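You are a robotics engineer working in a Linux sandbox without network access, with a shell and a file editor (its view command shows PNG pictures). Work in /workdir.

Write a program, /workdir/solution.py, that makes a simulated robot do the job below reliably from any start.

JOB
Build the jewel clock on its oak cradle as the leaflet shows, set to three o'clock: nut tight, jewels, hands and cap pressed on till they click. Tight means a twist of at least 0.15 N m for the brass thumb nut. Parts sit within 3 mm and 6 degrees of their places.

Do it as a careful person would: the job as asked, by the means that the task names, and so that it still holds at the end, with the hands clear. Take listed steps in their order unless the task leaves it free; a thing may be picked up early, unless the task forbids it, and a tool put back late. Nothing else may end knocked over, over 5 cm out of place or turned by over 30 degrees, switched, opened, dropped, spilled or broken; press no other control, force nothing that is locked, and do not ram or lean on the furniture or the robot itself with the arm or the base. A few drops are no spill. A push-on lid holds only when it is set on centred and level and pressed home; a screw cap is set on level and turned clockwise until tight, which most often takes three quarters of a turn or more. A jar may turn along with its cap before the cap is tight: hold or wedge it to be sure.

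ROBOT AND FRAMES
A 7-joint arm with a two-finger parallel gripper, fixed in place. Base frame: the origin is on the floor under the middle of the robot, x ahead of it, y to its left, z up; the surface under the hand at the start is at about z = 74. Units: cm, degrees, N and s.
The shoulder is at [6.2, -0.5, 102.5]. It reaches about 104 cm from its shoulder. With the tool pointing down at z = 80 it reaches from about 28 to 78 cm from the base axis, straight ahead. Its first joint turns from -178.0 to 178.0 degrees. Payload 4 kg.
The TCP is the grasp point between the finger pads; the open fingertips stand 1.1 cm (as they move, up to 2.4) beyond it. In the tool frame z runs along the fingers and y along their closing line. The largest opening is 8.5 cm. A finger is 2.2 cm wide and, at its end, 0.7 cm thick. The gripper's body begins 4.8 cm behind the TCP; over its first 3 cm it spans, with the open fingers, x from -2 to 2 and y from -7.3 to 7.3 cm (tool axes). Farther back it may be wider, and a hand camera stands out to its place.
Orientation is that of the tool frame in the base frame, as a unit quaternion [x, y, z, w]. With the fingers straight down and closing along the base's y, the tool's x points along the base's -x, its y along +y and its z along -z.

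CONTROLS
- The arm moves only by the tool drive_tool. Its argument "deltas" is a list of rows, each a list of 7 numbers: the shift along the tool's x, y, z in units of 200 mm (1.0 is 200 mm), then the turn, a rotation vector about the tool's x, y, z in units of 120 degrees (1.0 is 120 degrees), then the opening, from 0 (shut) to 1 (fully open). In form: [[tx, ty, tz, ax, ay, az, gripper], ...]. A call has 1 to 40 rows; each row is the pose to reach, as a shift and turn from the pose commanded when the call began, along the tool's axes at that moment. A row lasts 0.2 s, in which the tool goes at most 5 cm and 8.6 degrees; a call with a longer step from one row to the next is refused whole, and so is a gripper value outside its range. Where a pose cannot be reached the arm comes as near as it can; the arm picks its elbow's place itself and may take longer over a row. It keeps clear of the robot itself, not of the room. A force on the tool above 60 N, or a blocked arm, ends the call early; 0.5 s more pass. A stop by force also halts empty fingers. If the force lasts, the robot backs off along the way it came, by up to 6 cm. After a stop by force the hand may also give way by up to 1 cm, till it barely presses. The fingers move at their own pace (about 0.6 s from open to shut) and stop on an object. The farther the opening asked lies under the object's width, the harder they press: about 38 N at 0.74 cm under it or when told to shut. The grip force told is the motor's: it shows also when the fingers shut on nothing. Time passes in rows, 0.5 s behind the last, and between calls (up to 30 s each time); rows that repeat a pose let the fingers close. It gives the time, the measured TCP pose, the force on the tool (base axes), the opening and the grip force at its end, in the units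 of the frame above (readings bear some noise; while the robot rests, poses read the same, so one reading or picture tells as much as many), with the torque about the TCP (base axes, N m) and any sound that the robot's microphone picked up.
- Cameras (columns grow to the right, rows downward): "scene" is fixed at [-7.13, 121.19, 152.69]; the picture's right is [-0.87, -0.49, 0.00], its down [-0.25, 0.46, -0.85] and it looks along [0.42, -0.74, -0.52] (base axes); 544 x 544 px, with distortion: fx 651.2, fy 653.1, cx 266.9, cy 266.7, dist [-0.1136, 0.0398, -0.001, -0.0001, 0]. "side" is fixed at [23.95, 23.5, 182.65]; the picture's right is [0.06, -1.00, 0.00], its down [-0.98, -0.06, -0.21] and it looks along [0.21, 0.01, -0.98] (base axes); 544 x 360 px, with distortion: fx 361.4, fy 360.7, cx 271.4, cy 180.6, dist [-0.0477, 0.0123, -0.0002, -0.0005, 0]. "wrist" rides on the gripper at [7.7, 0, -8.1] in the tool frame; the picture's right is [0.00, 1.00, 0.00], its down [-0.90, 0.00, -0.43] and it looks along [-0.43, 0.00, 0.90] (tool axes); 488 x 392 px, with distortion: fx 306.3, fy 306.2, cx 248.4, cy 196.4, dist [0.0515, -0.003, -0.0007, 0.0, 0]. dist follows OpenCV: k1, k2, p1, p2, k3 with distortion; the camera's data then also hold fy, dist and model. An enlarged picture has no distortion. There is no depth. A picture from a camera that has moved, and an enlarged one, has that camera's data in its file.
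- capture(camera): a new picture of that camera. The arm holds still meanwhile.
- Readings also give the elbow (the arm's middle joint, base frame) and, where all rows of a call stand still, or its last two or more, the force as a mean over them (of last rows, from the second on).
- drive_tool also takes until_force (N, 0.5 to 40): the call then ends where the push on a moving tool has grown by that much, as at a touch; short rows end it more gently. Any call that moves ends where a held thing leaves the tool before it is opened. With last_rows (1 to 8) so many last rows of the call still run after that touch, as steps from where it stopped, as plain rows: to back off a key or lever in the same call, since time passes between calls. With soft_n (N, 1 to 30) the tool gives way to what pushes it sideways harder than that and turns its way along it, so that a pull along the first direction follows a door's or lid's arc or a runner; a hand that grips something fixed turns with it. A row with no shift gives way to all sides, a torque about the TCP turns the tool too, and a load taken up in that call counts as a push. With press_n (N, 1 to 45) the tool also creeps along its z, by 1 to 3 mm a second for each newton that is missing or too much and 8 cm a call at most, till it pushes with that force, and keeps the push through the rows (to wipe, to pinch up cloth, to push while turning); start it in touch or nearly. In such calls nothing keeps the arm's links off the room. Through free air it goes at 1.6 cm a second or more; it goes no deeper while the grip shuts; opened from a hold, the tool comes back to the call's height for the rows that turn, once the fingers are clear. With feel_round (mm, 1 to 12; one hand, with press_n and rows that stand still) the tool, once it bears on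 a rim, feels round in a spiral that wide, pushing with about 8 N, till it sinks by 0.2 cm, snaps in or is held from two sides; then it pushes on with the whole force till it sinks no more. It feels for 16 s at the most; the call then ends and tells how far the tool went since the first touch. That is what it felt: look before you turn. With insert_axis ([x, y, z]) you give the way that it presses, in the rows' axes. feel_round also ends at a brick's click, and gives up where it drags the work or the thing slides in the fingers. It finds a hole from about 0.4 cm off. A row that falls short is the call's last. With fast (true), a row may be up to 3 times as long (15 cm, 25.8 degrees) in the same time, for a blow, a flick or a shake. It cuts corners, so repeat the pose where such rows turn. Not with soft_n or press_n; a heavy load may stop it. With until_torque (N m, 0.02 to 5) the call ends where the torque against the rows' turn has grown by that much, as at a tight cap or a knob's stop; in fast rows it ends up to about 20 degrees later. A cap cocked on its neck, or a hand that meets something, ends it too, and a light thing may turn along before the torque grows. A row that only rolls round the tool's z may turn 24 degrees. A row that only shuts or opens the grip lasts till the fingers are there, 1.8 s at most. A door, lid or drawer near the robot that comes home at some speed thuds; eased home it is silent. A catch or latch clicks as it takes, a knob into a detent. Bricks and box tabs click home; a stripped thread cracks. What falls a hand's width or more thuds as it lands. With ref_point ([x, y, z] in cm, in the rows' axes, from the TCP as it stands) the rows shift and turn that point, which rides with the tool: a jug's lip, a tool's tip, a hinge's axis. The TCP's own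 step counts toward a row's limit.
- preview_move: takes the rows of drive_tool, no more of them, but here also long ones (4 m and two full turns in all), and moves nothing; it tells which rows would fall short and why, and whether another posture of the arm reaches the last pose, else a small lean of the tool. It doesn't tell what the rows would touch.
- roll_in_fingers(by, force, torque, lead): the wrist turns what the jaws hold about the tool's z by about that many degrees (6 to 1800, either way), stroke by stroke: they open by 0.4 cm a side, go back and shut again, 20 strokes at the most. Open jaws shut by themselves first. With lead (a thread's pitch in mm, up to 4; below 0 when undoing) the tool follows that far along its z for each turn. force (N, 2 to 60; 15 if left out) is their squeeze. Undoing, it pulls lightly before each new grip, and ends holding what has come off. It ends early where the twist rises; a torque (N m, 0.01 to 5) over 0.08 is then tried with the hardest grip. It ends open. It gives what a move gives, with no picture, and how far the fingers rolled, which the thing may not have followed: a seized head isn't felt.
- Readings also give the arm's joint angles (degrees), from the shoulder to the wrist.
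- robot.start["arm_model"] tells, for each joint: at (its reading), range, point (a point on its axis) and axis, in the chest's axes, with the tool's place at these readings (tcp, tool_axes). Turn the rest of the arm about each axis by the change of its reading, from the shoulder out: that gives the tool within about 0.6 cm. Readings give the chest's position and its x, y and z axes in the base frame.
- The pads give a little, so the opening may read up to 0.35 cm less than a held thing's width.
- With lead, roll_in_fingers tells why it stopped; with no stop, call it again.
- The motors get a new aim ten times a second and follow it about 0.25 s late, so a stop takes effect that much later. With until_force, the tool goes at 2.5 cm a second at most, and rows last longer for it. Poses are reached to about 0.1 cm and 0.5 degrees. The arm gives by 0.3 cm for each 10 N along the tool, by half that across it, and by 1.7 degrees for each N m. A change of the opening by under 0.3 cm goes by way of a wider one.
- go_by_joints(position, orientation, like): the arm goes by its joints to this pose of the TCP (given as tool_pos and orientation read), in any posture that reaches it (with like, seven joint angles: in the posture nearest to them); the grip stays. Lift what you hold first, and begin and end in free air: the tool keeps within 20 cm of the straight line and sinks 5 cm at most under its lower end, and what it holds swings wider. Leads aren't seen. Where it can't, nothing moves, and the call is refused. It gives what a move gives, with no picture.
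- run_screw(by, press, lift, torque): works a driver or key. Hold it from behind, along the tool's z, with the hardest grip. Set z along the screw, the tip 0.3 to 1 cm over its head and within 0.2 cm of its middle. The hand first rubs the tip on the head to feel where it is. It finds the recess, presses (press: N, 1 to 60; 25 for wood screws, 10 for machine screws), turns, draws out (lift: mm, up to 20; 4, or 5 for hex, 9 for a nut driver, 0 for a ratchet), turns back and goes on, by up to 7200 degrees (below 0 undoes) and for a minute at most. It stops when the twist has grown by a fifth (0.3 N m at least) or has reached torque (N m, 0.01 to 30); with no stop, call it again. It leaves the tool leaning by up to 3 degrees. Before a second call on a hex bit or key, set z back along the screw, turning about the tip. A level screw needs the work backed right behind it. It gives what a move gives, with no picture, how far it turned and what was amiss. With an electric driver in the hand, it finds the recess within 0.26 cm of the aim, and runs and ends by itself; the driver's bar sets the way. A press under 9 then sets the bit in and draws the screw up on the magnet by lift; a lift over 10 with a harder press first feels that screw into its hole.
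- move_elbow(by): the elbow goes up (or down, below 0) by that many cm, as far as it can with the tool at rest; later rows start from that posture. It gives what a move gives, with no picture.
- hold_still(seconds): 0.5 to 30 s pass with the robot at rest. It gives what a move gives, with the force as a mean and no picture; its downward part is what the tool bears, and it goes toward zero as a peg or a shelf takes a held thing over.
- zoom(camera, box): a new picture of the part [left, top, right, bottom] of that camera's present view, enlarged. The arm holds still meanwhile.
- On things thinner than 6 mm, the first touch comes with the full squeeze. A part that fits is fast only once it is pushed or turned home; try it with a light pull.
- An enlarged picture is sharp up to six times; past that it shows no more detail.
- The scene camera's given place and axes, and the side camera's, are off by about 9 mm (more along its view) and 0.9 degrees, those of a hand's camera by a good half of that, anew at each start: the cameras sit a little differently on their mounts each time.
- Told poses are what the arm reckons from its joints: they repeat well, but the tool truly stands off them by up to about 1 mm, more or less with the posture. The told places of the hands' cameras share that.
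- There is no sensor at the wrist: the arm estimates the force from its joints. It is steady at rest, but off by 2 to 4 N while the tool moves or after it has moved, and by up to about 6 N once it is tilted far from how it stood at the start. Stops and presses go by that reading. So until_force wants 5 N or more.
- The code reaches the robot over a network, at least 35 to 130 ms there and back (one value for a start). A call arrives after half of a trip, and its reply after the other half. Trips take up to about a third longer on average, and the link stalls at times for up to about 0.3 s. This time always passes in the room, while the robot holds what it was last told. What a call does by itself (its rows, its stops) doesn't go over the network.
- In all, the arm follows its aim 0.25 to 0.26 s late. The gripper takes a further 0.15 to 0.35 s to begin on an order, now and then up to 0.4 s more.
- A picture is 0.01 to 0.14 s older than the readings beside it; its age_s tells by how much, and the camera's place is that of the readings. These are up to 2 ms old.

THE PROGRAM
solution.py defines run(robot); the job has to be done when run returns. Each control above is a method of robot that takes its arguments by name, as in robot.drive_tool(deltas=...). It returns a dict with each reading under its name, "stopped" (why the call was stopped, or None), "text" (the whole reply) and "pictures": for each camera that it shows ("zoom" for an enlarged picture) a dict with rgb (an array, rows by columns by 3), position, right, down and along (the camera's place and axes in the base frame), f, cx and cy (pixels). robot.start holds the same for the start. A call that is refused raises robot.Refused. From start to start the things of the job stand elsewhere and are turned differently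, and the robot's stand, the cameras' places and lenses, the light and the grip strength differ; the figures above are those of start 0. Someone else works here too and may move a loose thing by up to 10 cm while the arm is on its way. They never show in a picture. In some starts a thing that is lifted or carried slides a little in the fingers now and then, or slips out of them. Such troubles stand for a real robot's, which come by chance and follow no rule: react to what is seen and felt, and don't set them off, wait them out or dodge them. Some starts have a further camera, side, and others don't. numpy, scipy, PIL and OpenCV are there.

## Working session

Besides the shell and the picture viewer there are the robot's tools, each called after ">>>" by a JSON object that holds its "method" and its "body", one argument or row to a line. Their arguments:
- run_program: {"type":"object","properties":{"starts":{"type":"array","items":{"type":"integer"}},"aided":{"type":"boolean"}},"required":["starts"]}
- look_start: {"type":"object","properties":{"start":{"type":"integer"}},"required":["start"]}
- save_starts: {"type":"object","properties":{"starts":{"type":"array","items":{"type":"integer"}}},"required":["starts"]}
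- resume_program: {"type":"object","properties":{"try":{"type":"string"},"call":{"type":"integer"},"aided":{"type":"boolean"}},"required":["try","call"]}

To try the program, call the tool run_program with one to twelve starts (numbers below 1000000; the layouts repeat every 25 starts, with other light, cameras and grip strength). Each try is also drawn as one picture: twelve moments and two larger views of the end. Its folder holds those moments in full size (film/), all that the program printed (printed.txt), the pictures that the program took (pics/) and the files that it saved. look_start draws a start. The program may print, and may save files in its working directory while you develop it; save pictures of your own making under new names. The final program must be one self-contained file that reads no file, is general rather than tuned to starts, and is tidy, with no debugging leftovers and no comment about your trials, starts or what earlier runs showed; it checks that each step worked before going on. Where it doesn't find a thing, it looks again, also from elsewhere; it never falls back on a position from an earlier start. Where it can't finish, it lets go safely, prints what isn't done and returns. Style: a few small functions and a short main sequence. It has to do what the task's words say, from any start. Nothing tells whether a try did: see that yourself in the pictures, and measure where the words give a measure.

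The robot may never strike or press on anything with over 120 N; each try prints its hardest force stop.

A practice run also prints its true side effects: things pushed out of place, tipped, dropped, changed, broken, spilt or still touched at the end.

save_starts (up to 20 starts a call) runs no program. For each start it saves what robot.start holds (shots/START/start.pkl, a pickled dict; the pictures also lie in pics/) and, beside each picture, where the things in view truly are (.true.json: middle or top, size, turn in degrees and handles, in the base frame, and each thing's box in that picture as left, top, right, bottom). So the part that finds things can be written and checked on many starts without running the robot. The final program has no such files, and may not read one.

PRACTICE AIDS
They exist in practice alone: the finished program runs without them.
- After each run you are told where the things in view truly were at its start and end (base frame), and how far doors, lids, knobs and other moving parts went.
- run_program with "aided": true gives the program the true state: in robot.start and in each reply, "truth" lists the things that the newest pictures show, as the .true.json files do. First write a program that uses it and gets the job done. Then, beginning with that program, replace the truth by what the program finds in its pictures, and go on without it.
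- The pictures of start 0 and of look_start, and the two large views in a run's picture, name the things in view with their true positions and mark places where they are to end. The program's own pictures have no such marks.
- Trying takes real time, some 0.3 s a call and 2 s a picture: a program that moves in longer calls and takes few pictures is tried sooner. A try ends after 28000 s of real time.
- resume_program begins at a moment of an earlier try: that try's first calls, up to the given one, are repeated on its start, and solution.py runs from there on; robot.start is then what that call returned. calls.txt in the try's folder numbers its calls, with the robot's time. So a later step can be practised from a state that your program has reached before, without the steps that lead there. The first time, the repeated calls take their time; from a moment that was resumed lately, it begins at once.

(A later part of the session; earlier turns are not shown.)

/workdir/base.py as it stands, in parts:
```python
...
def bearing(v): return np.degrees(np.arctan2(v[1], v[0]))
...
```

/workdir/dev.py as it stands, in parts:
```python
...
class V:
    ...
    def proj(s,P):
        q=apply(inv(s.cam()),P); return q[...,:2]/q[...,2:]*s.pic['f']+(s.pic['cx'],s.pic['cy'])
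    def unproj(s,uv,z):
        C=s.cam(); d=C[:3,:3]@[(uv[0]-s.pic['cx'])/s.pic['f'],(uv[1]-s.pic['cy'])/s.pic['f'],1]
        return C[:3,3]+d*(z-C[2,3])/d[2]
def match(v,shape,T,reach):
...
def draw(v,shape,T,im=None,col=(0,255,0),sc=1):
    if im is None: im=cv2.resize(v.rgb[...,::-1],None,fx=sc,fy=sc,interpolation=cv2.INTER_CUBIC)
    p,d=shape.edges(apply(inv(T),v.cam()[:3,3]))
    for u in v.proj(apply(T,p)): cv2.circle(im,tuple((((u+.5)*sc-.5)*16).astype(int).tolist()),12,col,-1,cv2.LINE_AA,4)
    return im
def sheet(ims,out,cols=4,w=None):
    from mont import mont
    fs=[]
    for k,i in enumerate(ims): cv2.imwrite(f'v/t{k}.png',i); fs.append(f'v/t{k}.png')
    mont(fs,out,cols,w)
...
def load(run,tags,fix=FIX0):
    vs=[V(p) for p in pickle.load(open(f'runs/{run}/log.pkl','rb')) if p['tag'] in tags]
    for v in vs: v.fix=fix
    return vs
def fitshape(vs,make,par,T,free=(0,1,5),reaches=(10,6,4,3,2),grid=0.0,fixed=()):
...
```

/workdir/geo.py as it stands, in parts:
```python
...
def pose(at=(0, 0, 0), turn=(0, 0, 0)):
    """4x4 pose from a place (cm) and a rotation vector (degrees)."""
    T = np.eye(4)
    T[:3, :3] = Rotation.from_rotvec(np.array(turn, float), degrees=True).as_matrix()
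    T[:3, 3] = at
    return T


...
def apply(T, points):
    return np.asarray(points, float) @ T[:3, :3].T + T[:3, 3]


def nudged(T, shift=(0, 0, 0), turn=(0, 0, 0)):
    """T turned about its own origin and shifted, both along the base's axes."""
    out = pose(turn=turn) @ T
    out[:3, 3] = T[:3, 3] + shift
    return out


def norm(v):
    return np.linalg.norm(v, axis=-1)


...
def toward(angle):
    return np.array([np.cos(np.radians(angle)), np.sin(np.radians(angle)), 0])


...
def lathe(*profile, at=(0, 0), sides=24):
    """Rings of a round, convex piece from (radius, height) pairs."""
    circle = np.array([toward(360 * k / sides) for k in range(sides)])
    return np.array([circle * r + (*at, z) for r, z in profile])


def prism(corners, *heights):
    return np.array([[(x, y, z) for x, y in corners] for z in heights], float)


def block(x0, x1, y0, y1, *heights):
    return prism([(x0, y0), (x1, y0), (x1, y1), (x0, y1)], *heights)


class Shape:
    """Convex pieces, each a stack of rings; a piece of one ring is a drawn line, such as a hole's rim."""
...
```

View /workdir/v/a.png

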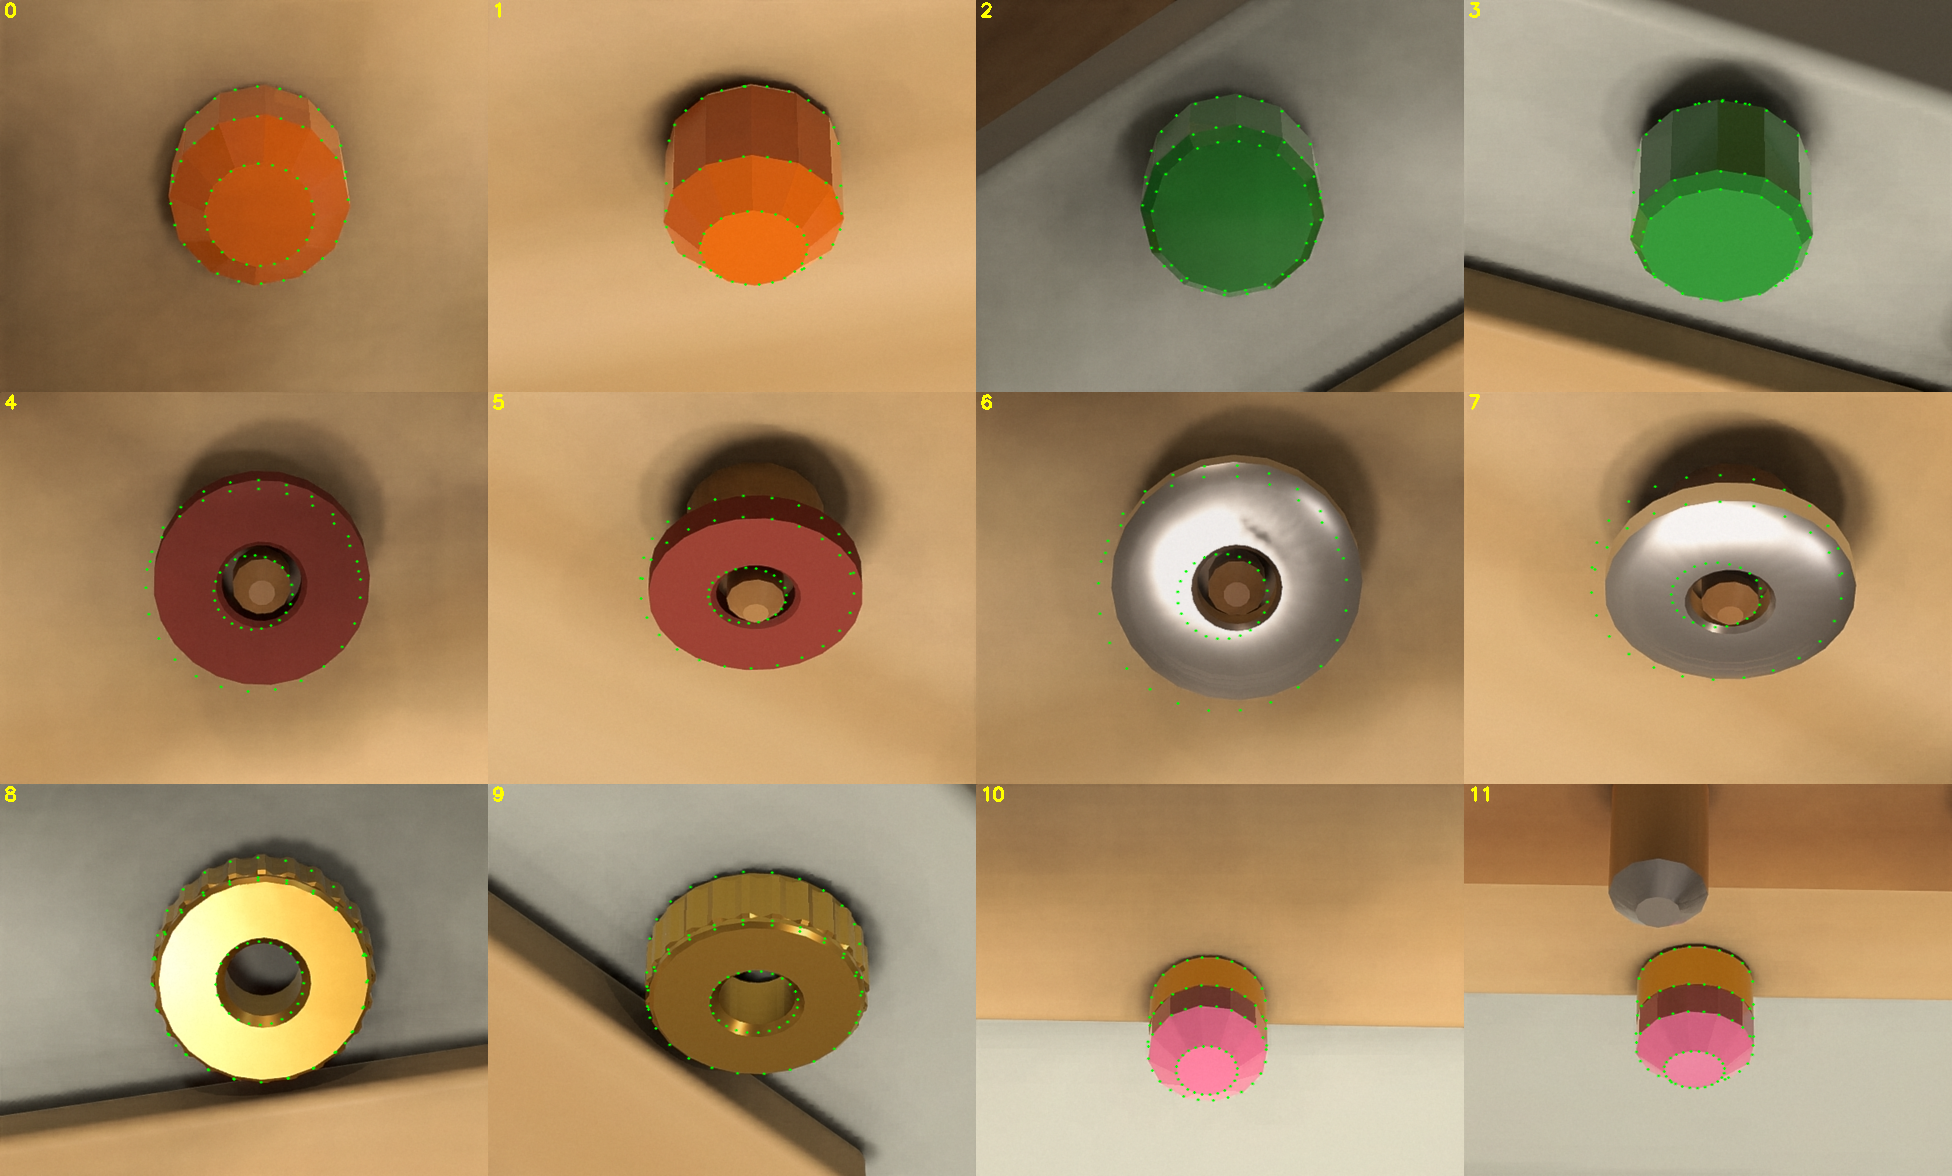

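```bash
cd /workdir; cat >> dev.py <<'E'
def fitview(v,sh,T,free=(0,1,2),grid=.3,reaches=(6,4,3,2),step=.05):
    g=np.arange(-grid,grid+.01,step)
    _,dx,dy=max((match(v,sh,nudged(T,[dx,dy,0]),3)[3].sum(),dx,dy) for dx in g for dy in g); T=nudged(T,[dx,dy,0])
    for reach in reaches:
        p,uv,n,w=match(v,sh,T,reach)
        def mk(x):
            d=np.zeros(6); d[list(free)]=x; return nudged(T,d[:3],d[3:])
        f=lambda x: ((v.proj(apply(mk(x),p))-uv)*n).sum(1)*w
        T=mk(least_squares(f,np.zeros(len(free)),loss='cauchy',f_scale=reach/4).x)
    return T
E
cat > t3.py <<'E'
from dev import *
R='008_start0'
def pocket(a=2.9,b=0.9,c=4.7):
    return Shape(prism([(-a,-a),(a,-a),(a,-b),(c,-b),(c,b),(a,b),(a,a),(-a,a)],0))
objs=[(load('006_start0',['pocket']),pocket(2.818,.879,4.586),pose([54.52,19.617,77.536],[0,0,.62]),(0,1,2,5),True),
 (load(R,['ring'])+load('006_start0',['ring'])[:3],Shape(lathe((1.2,0),sides=60)),pose([43,44,76.3]),(0,1,2),False),
 (load(R,['washer'])+load('006_start0',['ring'])[:3],Shape(lathe((1.4,0),sides=60)),pose([43,50,76.3]),(0,1,2),False),
 (load(R,['jewel']),Shape(lathe((.85,0),(.98,.15),(.98,1.24),(.59,1.7))),pose([48.3,.45,74.9]),(0,1,2),True),
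 (load(R,['nut']),Shape(lathe((1.19,0),(1.19,.8)),lathe((.5,.8))),pose([37.1,56,74]),(0,1,2),True),
]
M=[]
for k,(vs,sh,T,free,fs) in enumerate(objs):
    for v in vs:
        Tv=fitview(v,sh,T,free); M.append((k,v,match(v,sh,Tv,2)))
def res(x,offs=None):
    out=[]
    for i,(k,v,(p,uv,n,w)) in enumerate(M):
        v.fix=pose(x[:3],x[3:6]); y=x[6+5*k:11+5*k]
        T=nudged(objs[k][2],y[:3]+offs[i],[0,0,y[3]*(k==0)]); s=1+y[4]*objs[k][4]
        out.append(((v.proj(apply(T,p*s))-uv)*n).sum(1)*w*np.sqrt(50/len(p)))
    return out
N=6+5*len(objs)
f=lambda x: np.concatenate(res(x[:N],x[N:].reshape(-1,3))+[x[N:]*15,x[6:N]*.001])
r=least_squares(f,np.r_[-0.016,0.59,0.61,-0.027,-0.115,-0.547,np.zeros(N-6+3*len(M))],loss='soft_l1'); x=r.x
print(x[:6])
for k,o in enumerate(objs): print(k,o[2][:3,3]+x[6+5*k:9+5*k],x[9+5*k:11+5*k])
for (k,v,_),o in zip(M,x[N:].reshape(-1,3)): print(k,o,v.pic['q'])
E
python3 t3.py
```

```text
[-0.059  0.74   0.291  0.129 -0.173 -0.006]
0 [54.506 19.641 77.528] [-0.525  0.011]
1 [42.958 44.171 76.313] [0. 0.]
2 [42.907 50.107 76.162] [ 0. -0.]
3 [48.324  0.54  74.995] [-0.    -0.006]
4 [37.064 56.053 74.079] [-0.     0.001]
0 [ 0.017 -0.003 -0.002] [22.5, 32.8, 3.5, 68.2, -2.0, 79.0, 1.6]
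0 [-0.004 -0.    -0.006] [14.6, 33.7, -10.9, 71.0, 6.4, 75.8, 65.5]
0 [-0.015 -0.017 -0.001] [6.1, 34.9, -28.0, 68.5, 16.1, 80.1, 128.4]
0 [ 0.004  0.005 -0.019] [32.9, 33.7, 21.3, 71.9, -11.6, 76.5, -61.1]
0 [ 0.004 -0.012 -0.008] [40.4, 34.9, 37.3, 70.0, -20.6, 81.5, -124.5]
0 [0.016 0.022 0.023] [26.5, 8.3, 6.7, 119.1, -2.4, 27.8, 2.5]
0 [-0.014  0.01  -0.013] [21.9, 62.2, 8.8, 18.2, -7.5, 116.3, 1.9]
0 [-0.008 -0.007  0.002] [-15.2, 46.8, -21.7, 62.0, -12.1, 84.0, 111.3]
0 [-0.001  0.003  0.028] [65.9, 48.8, 41.9, 64.2, -0.9, 82.3, -102.4]
1 [-0.015 -0.026 -0.064] [16.1, 54.3, -64.8, 89.2, 58.6, 62.6, -43.0]
1 [-0.076  0.032  0.141] [20.2, 68.5, -80.0, 71.2, 66.5, 87.9, 70.6]
1 [ 0.067 -0.145  0.355] [30.2, 51.5, -41.2, 71.5, 33.5, 68.7, -132.4]
1 [ 0.141  0.093 -0.167] [13.2, 58.6, -76.9, 109.9, 90.0, 66.6, 90.2]
1 [-0.037 -0.048 -0.051] [53.8, 43.7, 3.5, 73.5, -2.3, 62.7, 1.6]
1 [0.003 0.018 0.071] [39.5, 49.8, -20.8, 64.4, 16.9, 68.2, 92.4]
1 [-0.014  0.026 -0.028] [65.7, 49.1, 24.6, 65.5, -19.7, 69.3, -89.9]
2 [-0.006 -0.018 -0.169] [23.8, 58.6, -64.1, 78.3, 58.7, 67.0, -38.4]
2 [-0.037  0.065  0.158] [29.9, 70.3, -77.1, 57.1, 66.5, 90.6, 78.7]
2 [ 0.074 -0.011  0.211] [36.2, 58.3, -44.8, 58.0, 38.0, 76.6, -130.7]
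2 [-0.099 -0.043  0.051] [19.7, 61.5, -75.4, 100.5, 89.3, 67.3, 97.2]
2 [-0.005 -0.025 -0.073] [53.8, 43.7, 3.5, 73.5, -2.3, 62.7, 1.6]
2 [ 0.089 -0.014  0.   ] [39.5, 49.8, -20.8, 64.4, 16.9, 68.2, 92.4]
2 [-0.003  0.093 -0.095] [65.7, 49.1, 24.6, 65.5, -19.7, 69.3, -89.9]
3 [-0.011 -0.006  0.022] [7.4, 21.3, 9.0, 120.5, -7.2, 28.6, 7.4]
3 [ 0.002 -0.025  0.009] [-12.4, 29.6, -18.0, 105.6, 12.1, 46.7, 98.9]
3 [0.007 0.007 0.009] [27.5, 31.8, 39.1, 106.8, -25.4, 50.6, -85.4]
3 [ 0.002  0.025 -0.047] [17.2, 17.8, 8.0, 138.6, 83.8, 7.8, 73.2]
4 [-0.01   0.017  0.282] [33.3, 61.0, -62.8, 74.7, 59.9, 67.1, -37.1]
4 [ 0.049 -0.005 -0.184] [39.2, 72.2, -75.9, 53.5, 67.6, 89.8, 80.7]
4 [-0.009 -0.022  0.006] [44.8, 61.6, -45.0, 53.9, 39.5, 77.0, -129.8]
4 [-0.022  0.01  -0.008] [28.3, 64.4, -74.6, 97.8, 91.5, 67.1, 98.4]
```

```bash
cd /workdir; cat > t3.py <<'E'
from dev import *
def pocket(a=2.85,b=0.9,c=4.65):
    return Shape(prism([(-a,-a),(a,-a),(a,-b),(c,-b),(c,b),(a,b),(a,a),(-a,a)],0))
vs=load('006_start0',['pocket']); sh=pocket()
M=[match(v,sh,fitview(v,sh,pose([54.52,19.617,77.536],[0,0,.3]),(0,1,2,5)),2) for v in vs]
def res(x,idx):
    T=pose(x[6:9],[0,0,x[9]]); out=[]
    for i in idx:
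        v=vs[i]; p,uv,n,w=M[i]; v.fix=pose(x[:3],x[3:6])
        out.append(((v.proj(apply(T,p))-uv)*n).sum(1)*w)
    return out
for idx in [range(9),range(5),[0,1,3],[0,1,3,5],[0,1,3,5,6],[0,2,4,5],[0,5,6,7,8]]:
    r=least_squares(lambda x:np.concatenate(res(x,idx)),np.r_[np.zeros(6),54.5,19.6,77.5,0],loss='soft_l1')
    print(r.x, np.array([np.sqrt(np.mean(o**2)) for o in res(r.x,idx)]).round(2), 'grip pt',apply(pose(r.x[:3],r.x[3:6]),[0,2.5,12.5])-[0,2.5,12.5])
E
python3 t3.py
```

```text
[-0.024  0.648  0.242 -0.072 -0.127 -0.436 54.501 19.627 77.541  0.511] [0.36 0.21 0.35 0.21 0.21 0.51 0.27 0.33 0.35] grip pt [-0.032  0.663  0.239]
[-0.03   0.257  1.181  0.032 -0.339  0.536 54.513 19.649 76.5   -0.488] [0.25 0.19 0.33 0.19 0.25] grip pt [-0.127  0.249  1.183]
[-0.436 -2.05   5.997 -0.025  1.022 -2.072 54.493 19.553 71.167  2.445] [0.2  0.17 0.17] grip pt [-0.123 -2.051  5.994]
[ 0.179  0.648  0.201 -0.106 -0.981  1.619 54.524 19.692 77.587 -1.69 ] [0.22 0.19 0.19 0.33] grip pt [-0.106  0.667  0.194]
[ 0.171  0.671  0.221 -0.051 -0.72   0.535 54.513 19.663 77.57  -0.597] [0.24 0.22 0.22 0.32 0.25] grip pt [-0.01   0.681  0.217]
[ 0.237  0.64   0.197 -0.125 -1.067  1.646 54.526 19.68  77.597 -1.736] [0.26 0.25 0.25 0.29] grip pt [-0.068  0.662  0.188]
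[ 0.083  0.645  0.256 -0.07  -0.336 -0.42  54.502 19.632 77.541  0.443] [0.28 0.48 0.29 0.39 0.32] grip pt [0.027 0.661 0.253]
```

```bash
cd /workdir; sed -i 's/^FIX0=.*/FIX0=pose([0.07,0.655,0.235],[-0.06,-0.39,0.03])/' dev.py; cat > t2.py <<'E'
from dev import *
R='008_start0'; ims=[]
def mov(a,h,r1,z1,r2,z2,r3,z3,r4,z4,hx,hr,hz):
    return Shape(block(-a,a,-a,a,0,h),lathe((r1,h),(r1,z1-.12),(r1-.08,z1)),lathe((r2,z1),(r2,z2)),lathe((r3,z2),(r3,z3)),lathe((r4,z3),(r4,z4)),lathe((hr,hz),at=(hx,0)),lathe((hr/2,hz),at=(hx,0)),step=.3)
P=dict(a=2.8,h=1.6,r1=.39,z1=4.6,r2=.27,z2=5.6,r3=.19,z3=6.6,r4=.12,z4=7.2,hx=3.7,hr=.7,hz=.3)
T=pose([47.7,58.7,74.9],[0,0,-5])
vs=load(R,['movement','shaft'])
for v in vs[:3:2]: print(v.unproj((244,196),76))
ims+=[draw(v,mov(**P),T) for v in vs]
sheet(ims,'v/a.png',4)
E
python3 t2.py
```

```text
[47.59  58.793 76.   ]
[48.699 59.398 76.   ]
```

View /workdir/v/a.png

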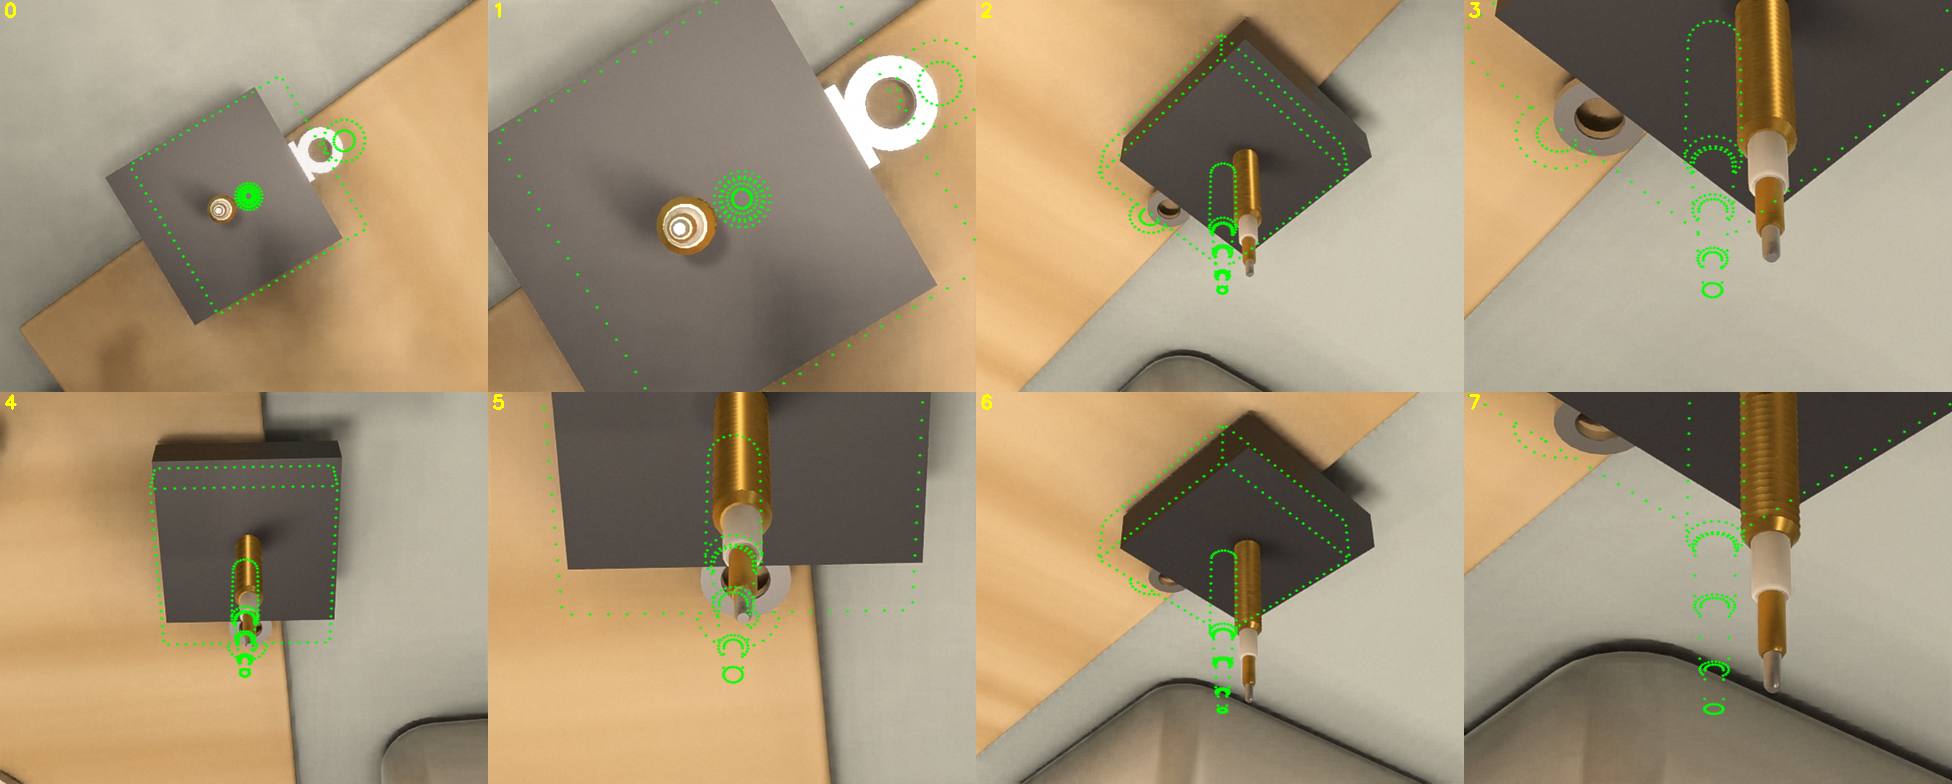

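```bash
cd /workdir; cat > t2.py <<'E'
from dev import *
R='008_start0'; ims=[]
def mov(a,h,r1,z1,r2,z2,r3,z3,r4,z4,hx,hr,hz):
    return Shape(block(-a,a,-a,a,0,h),lathe((r1,h),(r1,z1-.12),(r1-.08,z1)),lathe((r2,z1),(r2,z2)),lathe((r3,z2),(r3,z3)),lathe((r4,z3),(r4,z4)),lathe((hr,hz),at=(hx,0)),lathe((hr/2,hz),at=(hx,0)),step=.3)
P=dict(a=2.8,h=1.6,r1=.39,z1=4.6,r2=.27,z2=5.6,r3=.19,z3=6.6,r4=.12,z4=7.2,hx=3.7,hr=.7,hz=.3)
ims+=fitshape(load(R,['movement','shaft']),mov,P,pose([46.9,58.8,74.9],[0,0,-5]),(0,1,5),reaches=(8,8,6,6,4,3,2))[4:]
def face(R,t,rh,H,a,rs,ro,ri,hs,tw,tl):
    ps=[lathe((R,0),(R,t),sides=72),lathe((rh,t),(rh,H),sides=36),lathe((a,H)),block(8.9,tl,-tw,tw,t)]
    for k in range(12):
        c=rs*toward(30*k)[:2]; ps+=[lathe((ro,t),(ro,hs),at=c),lathe((ri,hs),at=c)]
    return Shape(*ps,step=.4)
P=dict(R=9,t=.4,rh=2.2,H=1.6,a=.45,rs=7.2,ro=1.27,ri=1.1,hs=.8,tw=1,tl=10.8)
o=fitshape(load(R,['face','hub','tab']),face,P,pose([63.03,41.15,74.9],[0,0,99]),(0,1,5),reaches=(6,6,4,3,2),grid=.1); ims+=o[6:9]+o[11:]
def hand(r,h,a,zb,w0,x1,w1,x2):
    return Shape(lathe((r,0),(r,h)),lathe((a,h)),prism([(.6,-w0),(x1,-w1),(x2,0),(x1,w1),(.6,w0)],zb))
vs=load(R,['hour']); c=vs[0].unproj((141,121),75.7); t=vs[0].unproj((417,205),75); print(c,t,norm(t-c))
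ims+=fitshape(vs[:3],hand,dict(r=.8,h=.8,a=.35,zb=.15,w0=.2,x1=2.7,w1=.55,x2=norm((t-c)[:2])),pose([*c[:2],74.9],[0,0,bearing(t-c)]),reaches=(8,8,6,4,3,2))[:2]
vs=load(R,['minute']); c=vs[0].unproj((322,224),75.7); t=vs[0].unproj((92,62),75); print(c,t,norm(t-c))
ims+=fitshape(vs,hand,dict(r=.8,h=.8,a=.28,zb=.15,w0=.15,x1=4.2,w1=.35,x2=norm((t-c)[:2])),pose([*c[:2],74.9],[0,0,bearing(t-c)]),reaches=(8,8,6,4,3,2))[:2]
def crad(x0,x1,w,px,py,pr,ph):
    return Shape(block(x0,x1,-w,w,0,-2.6)[::-1],prism([(-2.85,-2.85),(2.85,-2.85),(2.85,2.85),(-2.85,2.85)],0),*[lathe((pr,0),(pr,ph),(pr*.45,ph+.25),at=(px,s*py)) for s in (-1,1)],step=.5)
o=fitshape(load('006_start0',['cradle'])+load(R,['pins']),crad,dict(x0=-9.5,x1=11.5,w=9.5,px=10.3,py=1.5,pr=.4,ph=1.2),pose([54.5,19.63,77.53]),(0,1,2,5),reaches=(12,10,8,6,4,3,2)); ims+=o[5:7]+o[10:12]
sheet(ims,'v/a.png',4)
E
python3 t2.py
```

```text
[46.874 58.898 74.9  ] [ 0.     0.    -4.662] {'a': 2.799, 'h': 1.501, 'r1': 0.399, 'z1': 4.497, 'r2': 0.275, 'z2': 5.718, 'r3': 0.171, 'z3': 6.597, 'r4': 0.088, 'z4': 7.125, 'hx': 3.677, 'hr': 0.777, 'hz': 0.494} res 0.24 off 0.114
[62.992 41.311 74.9  ] [ 0.     0.    98.461] {'R': 8.955, 't': 0.603, 'rh': 2.164, 'H': 1.63, 'a': 0.456, 'rs': 7.085, 'ro': 1.265, 'ri': 1.098, 'hs': 1.06, 'tw': 0.963, 'tl': 10.635} res 0.27 off 0.758
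[68.52  11.359 75.7  ] [67.895  6.936 75.   ] 4.520932718154249
[68.515 11.405 74.9  ] [ -0.     -0.    -97.845] {'r': 0.779, 'h': 0.884, 'a': 0.363, 'zb': 0.057, 'w0': 0.229, 'x1': 2.812, 'w1': 0.627, 'x2': 4.568} res 0.24 off 0.344
[64.759 -3.705 75.7  ] [68.715  1.504 75.   ] 6.577866357026948
[64.801 -3.572 74.9  ] [ 0.     0.    52.503] {'r': 0.801, 'h': 0.776, 'a': 0.207, 'zb': 0.063, 'w0': 0.232, 'x1': 4.084, 'w1': 0.435, 'x2': 6.771} res 0.2 off 0.36
[54.511 19.646 77.491] [ 0.     0.    -0.051] {'x0': -9.171, 'x1': 11.159, 'w': 9.174, 'px': 9.844, 'py': 1.446, 'pr': 0.274, 'ph': 1.476} res 0.14 off 0.25
```

View /workdir/v/a.png

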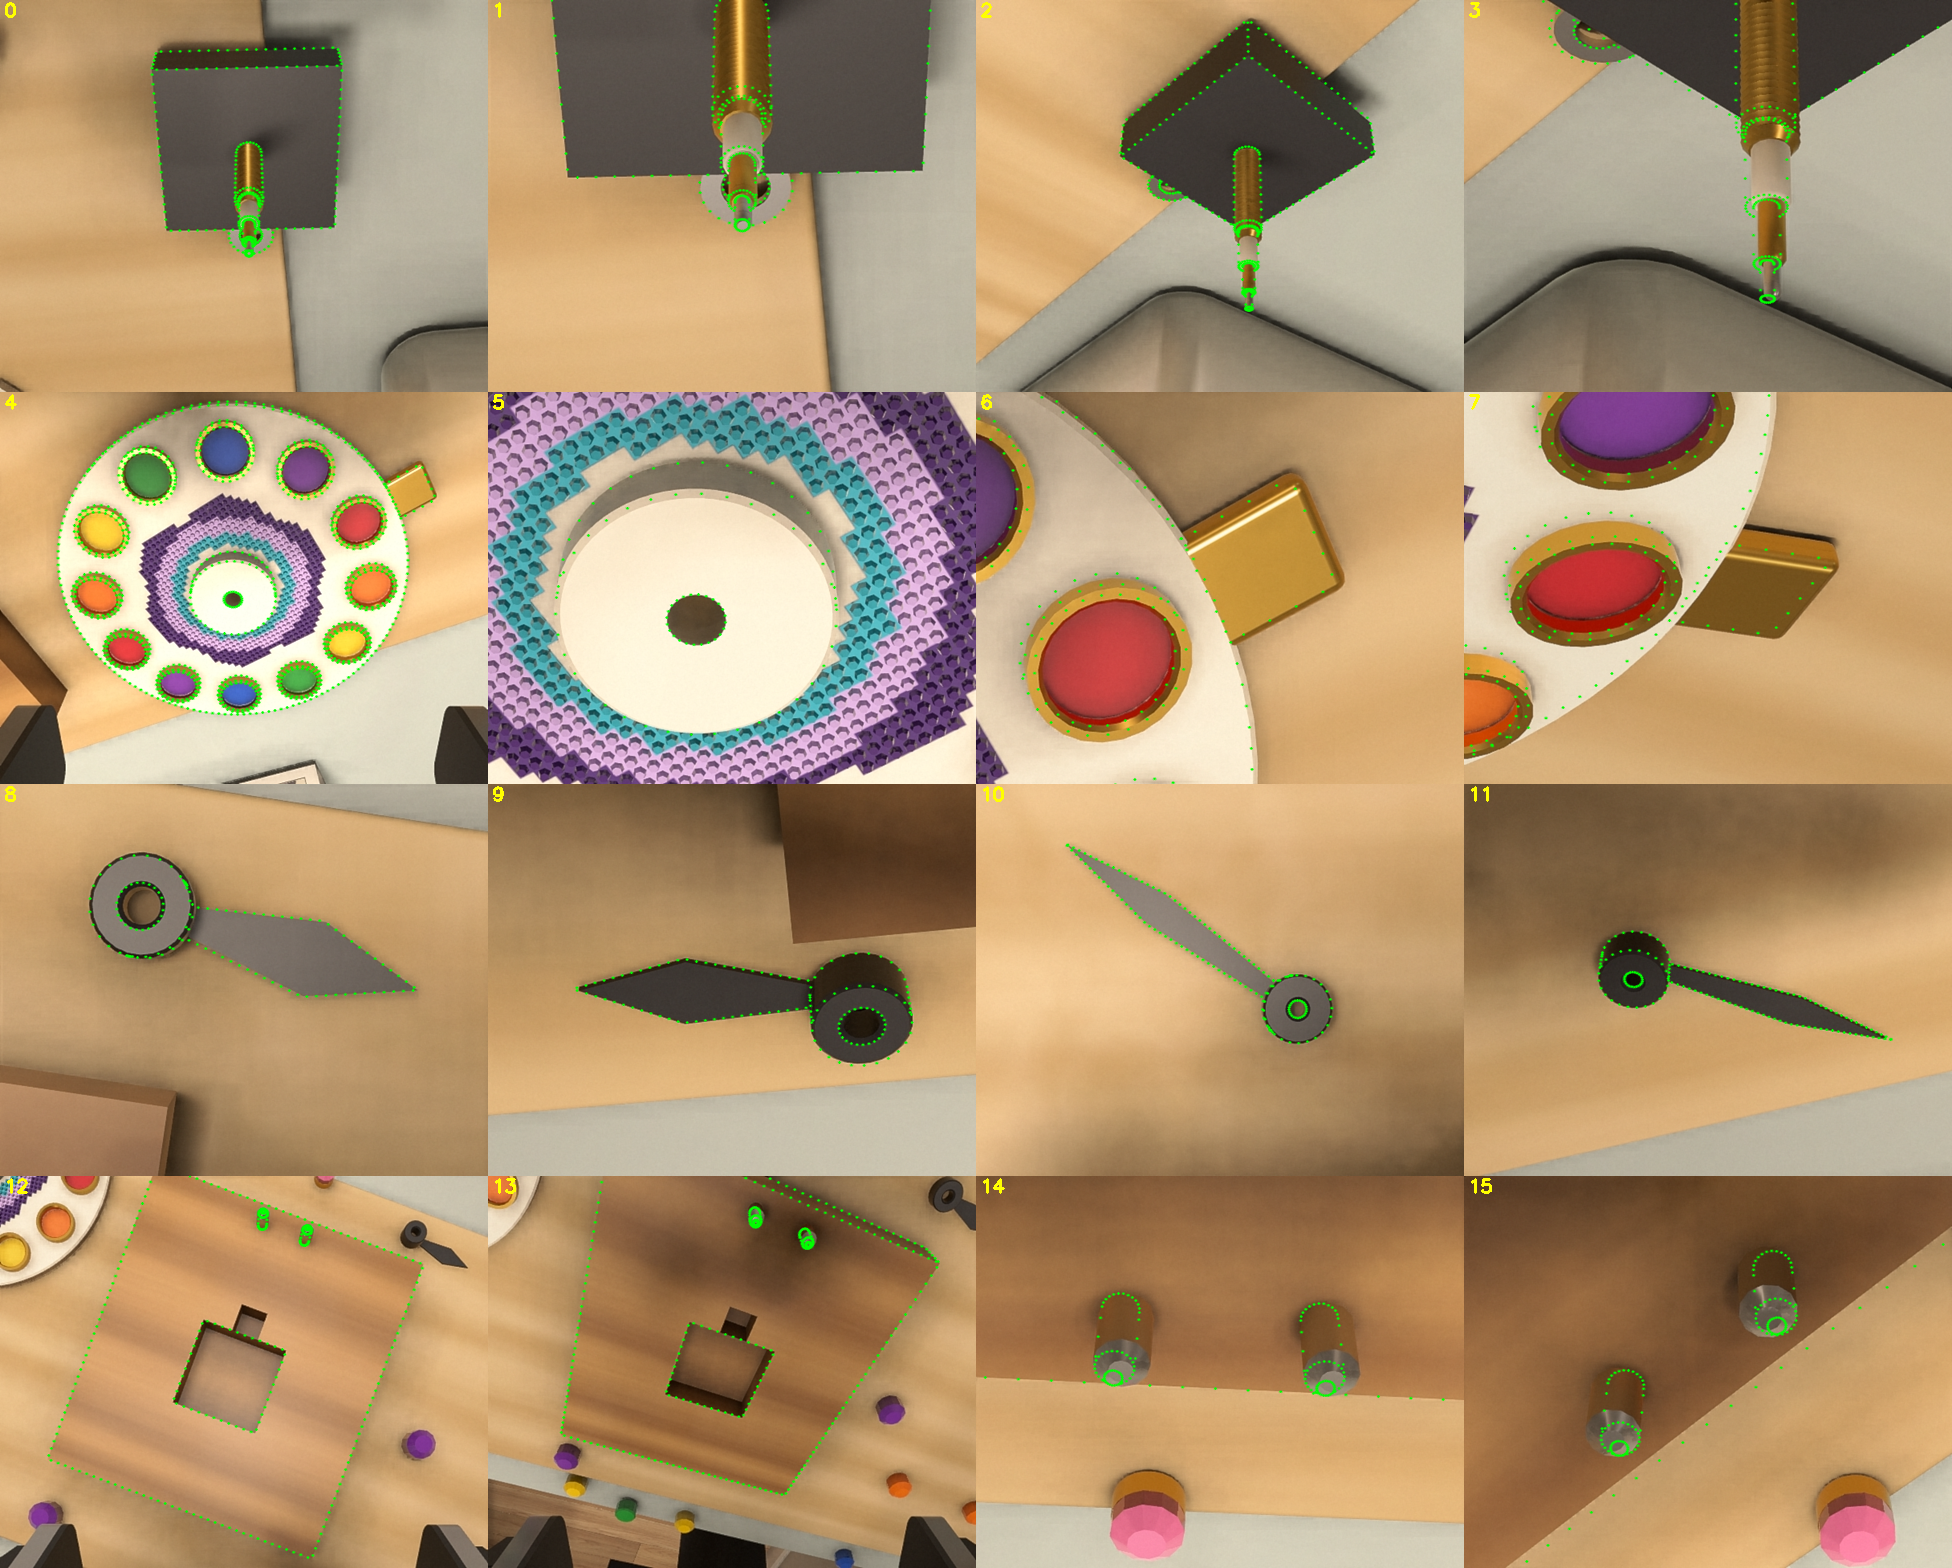

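```bash
cd /workdir; cat > t2.py <<'E'
from dev import *
R='008_start0'; ims=[]
def face(R,t,rh,rt,H,a,rs,ro,ri,hs,tw,tl,tz):
    ps=[lathe((R,t),sides=72),lathe((rh,t),(rh,H-.1),(rt,H),sides=36),lathe((a,H)),block(8.9,tl,-tw,tw,tz)]
    for k in range(12):
        c=rs*toward(30*k)[:2]; ps+=[lathe((ro,t),(ro,hs),at=c),lathe((ri,hs),at=c)]
    return Shape(*ps,step=.4)
P=dict(R=9,t=.6,rh=2.25,rt=2.15,H=1.6,a=.45,rs=7.1,ro=1.3,ri=1.15,hs=1.0,tw=1,tl=10.8,tz=.55)
vs=load(R,['face','hub','tab'])
o=fitshape(vs[3:6]+vs[9:],face,P,pose([63.0,41.2,74.9],[0,0,99]),(0,1,5),reaches=(4,4,3,3,2),grid=.1); 
sheet([cv2.resize(i,None,fx=1.4,fy=1.4) for i in (o[1],o[2],o[5])],'v/a.png',3)
E
python3 t2.py
```

```text
[62.944 41.331 74.9  ] [ 0.     0.    98.405] {'R': 8.894, 't': 0.632, 'rh': 2.2, 'rt': 2.105, 'H': 1.633, 'a': 0.453, 'rs': 7.06, 'ro': 1.27, 'ri': 1.097, 'hs': 1.031, 'tw': 0.974, 'tl': 10.708, 'tz': 0.518} res 0.18 off 0.037
```

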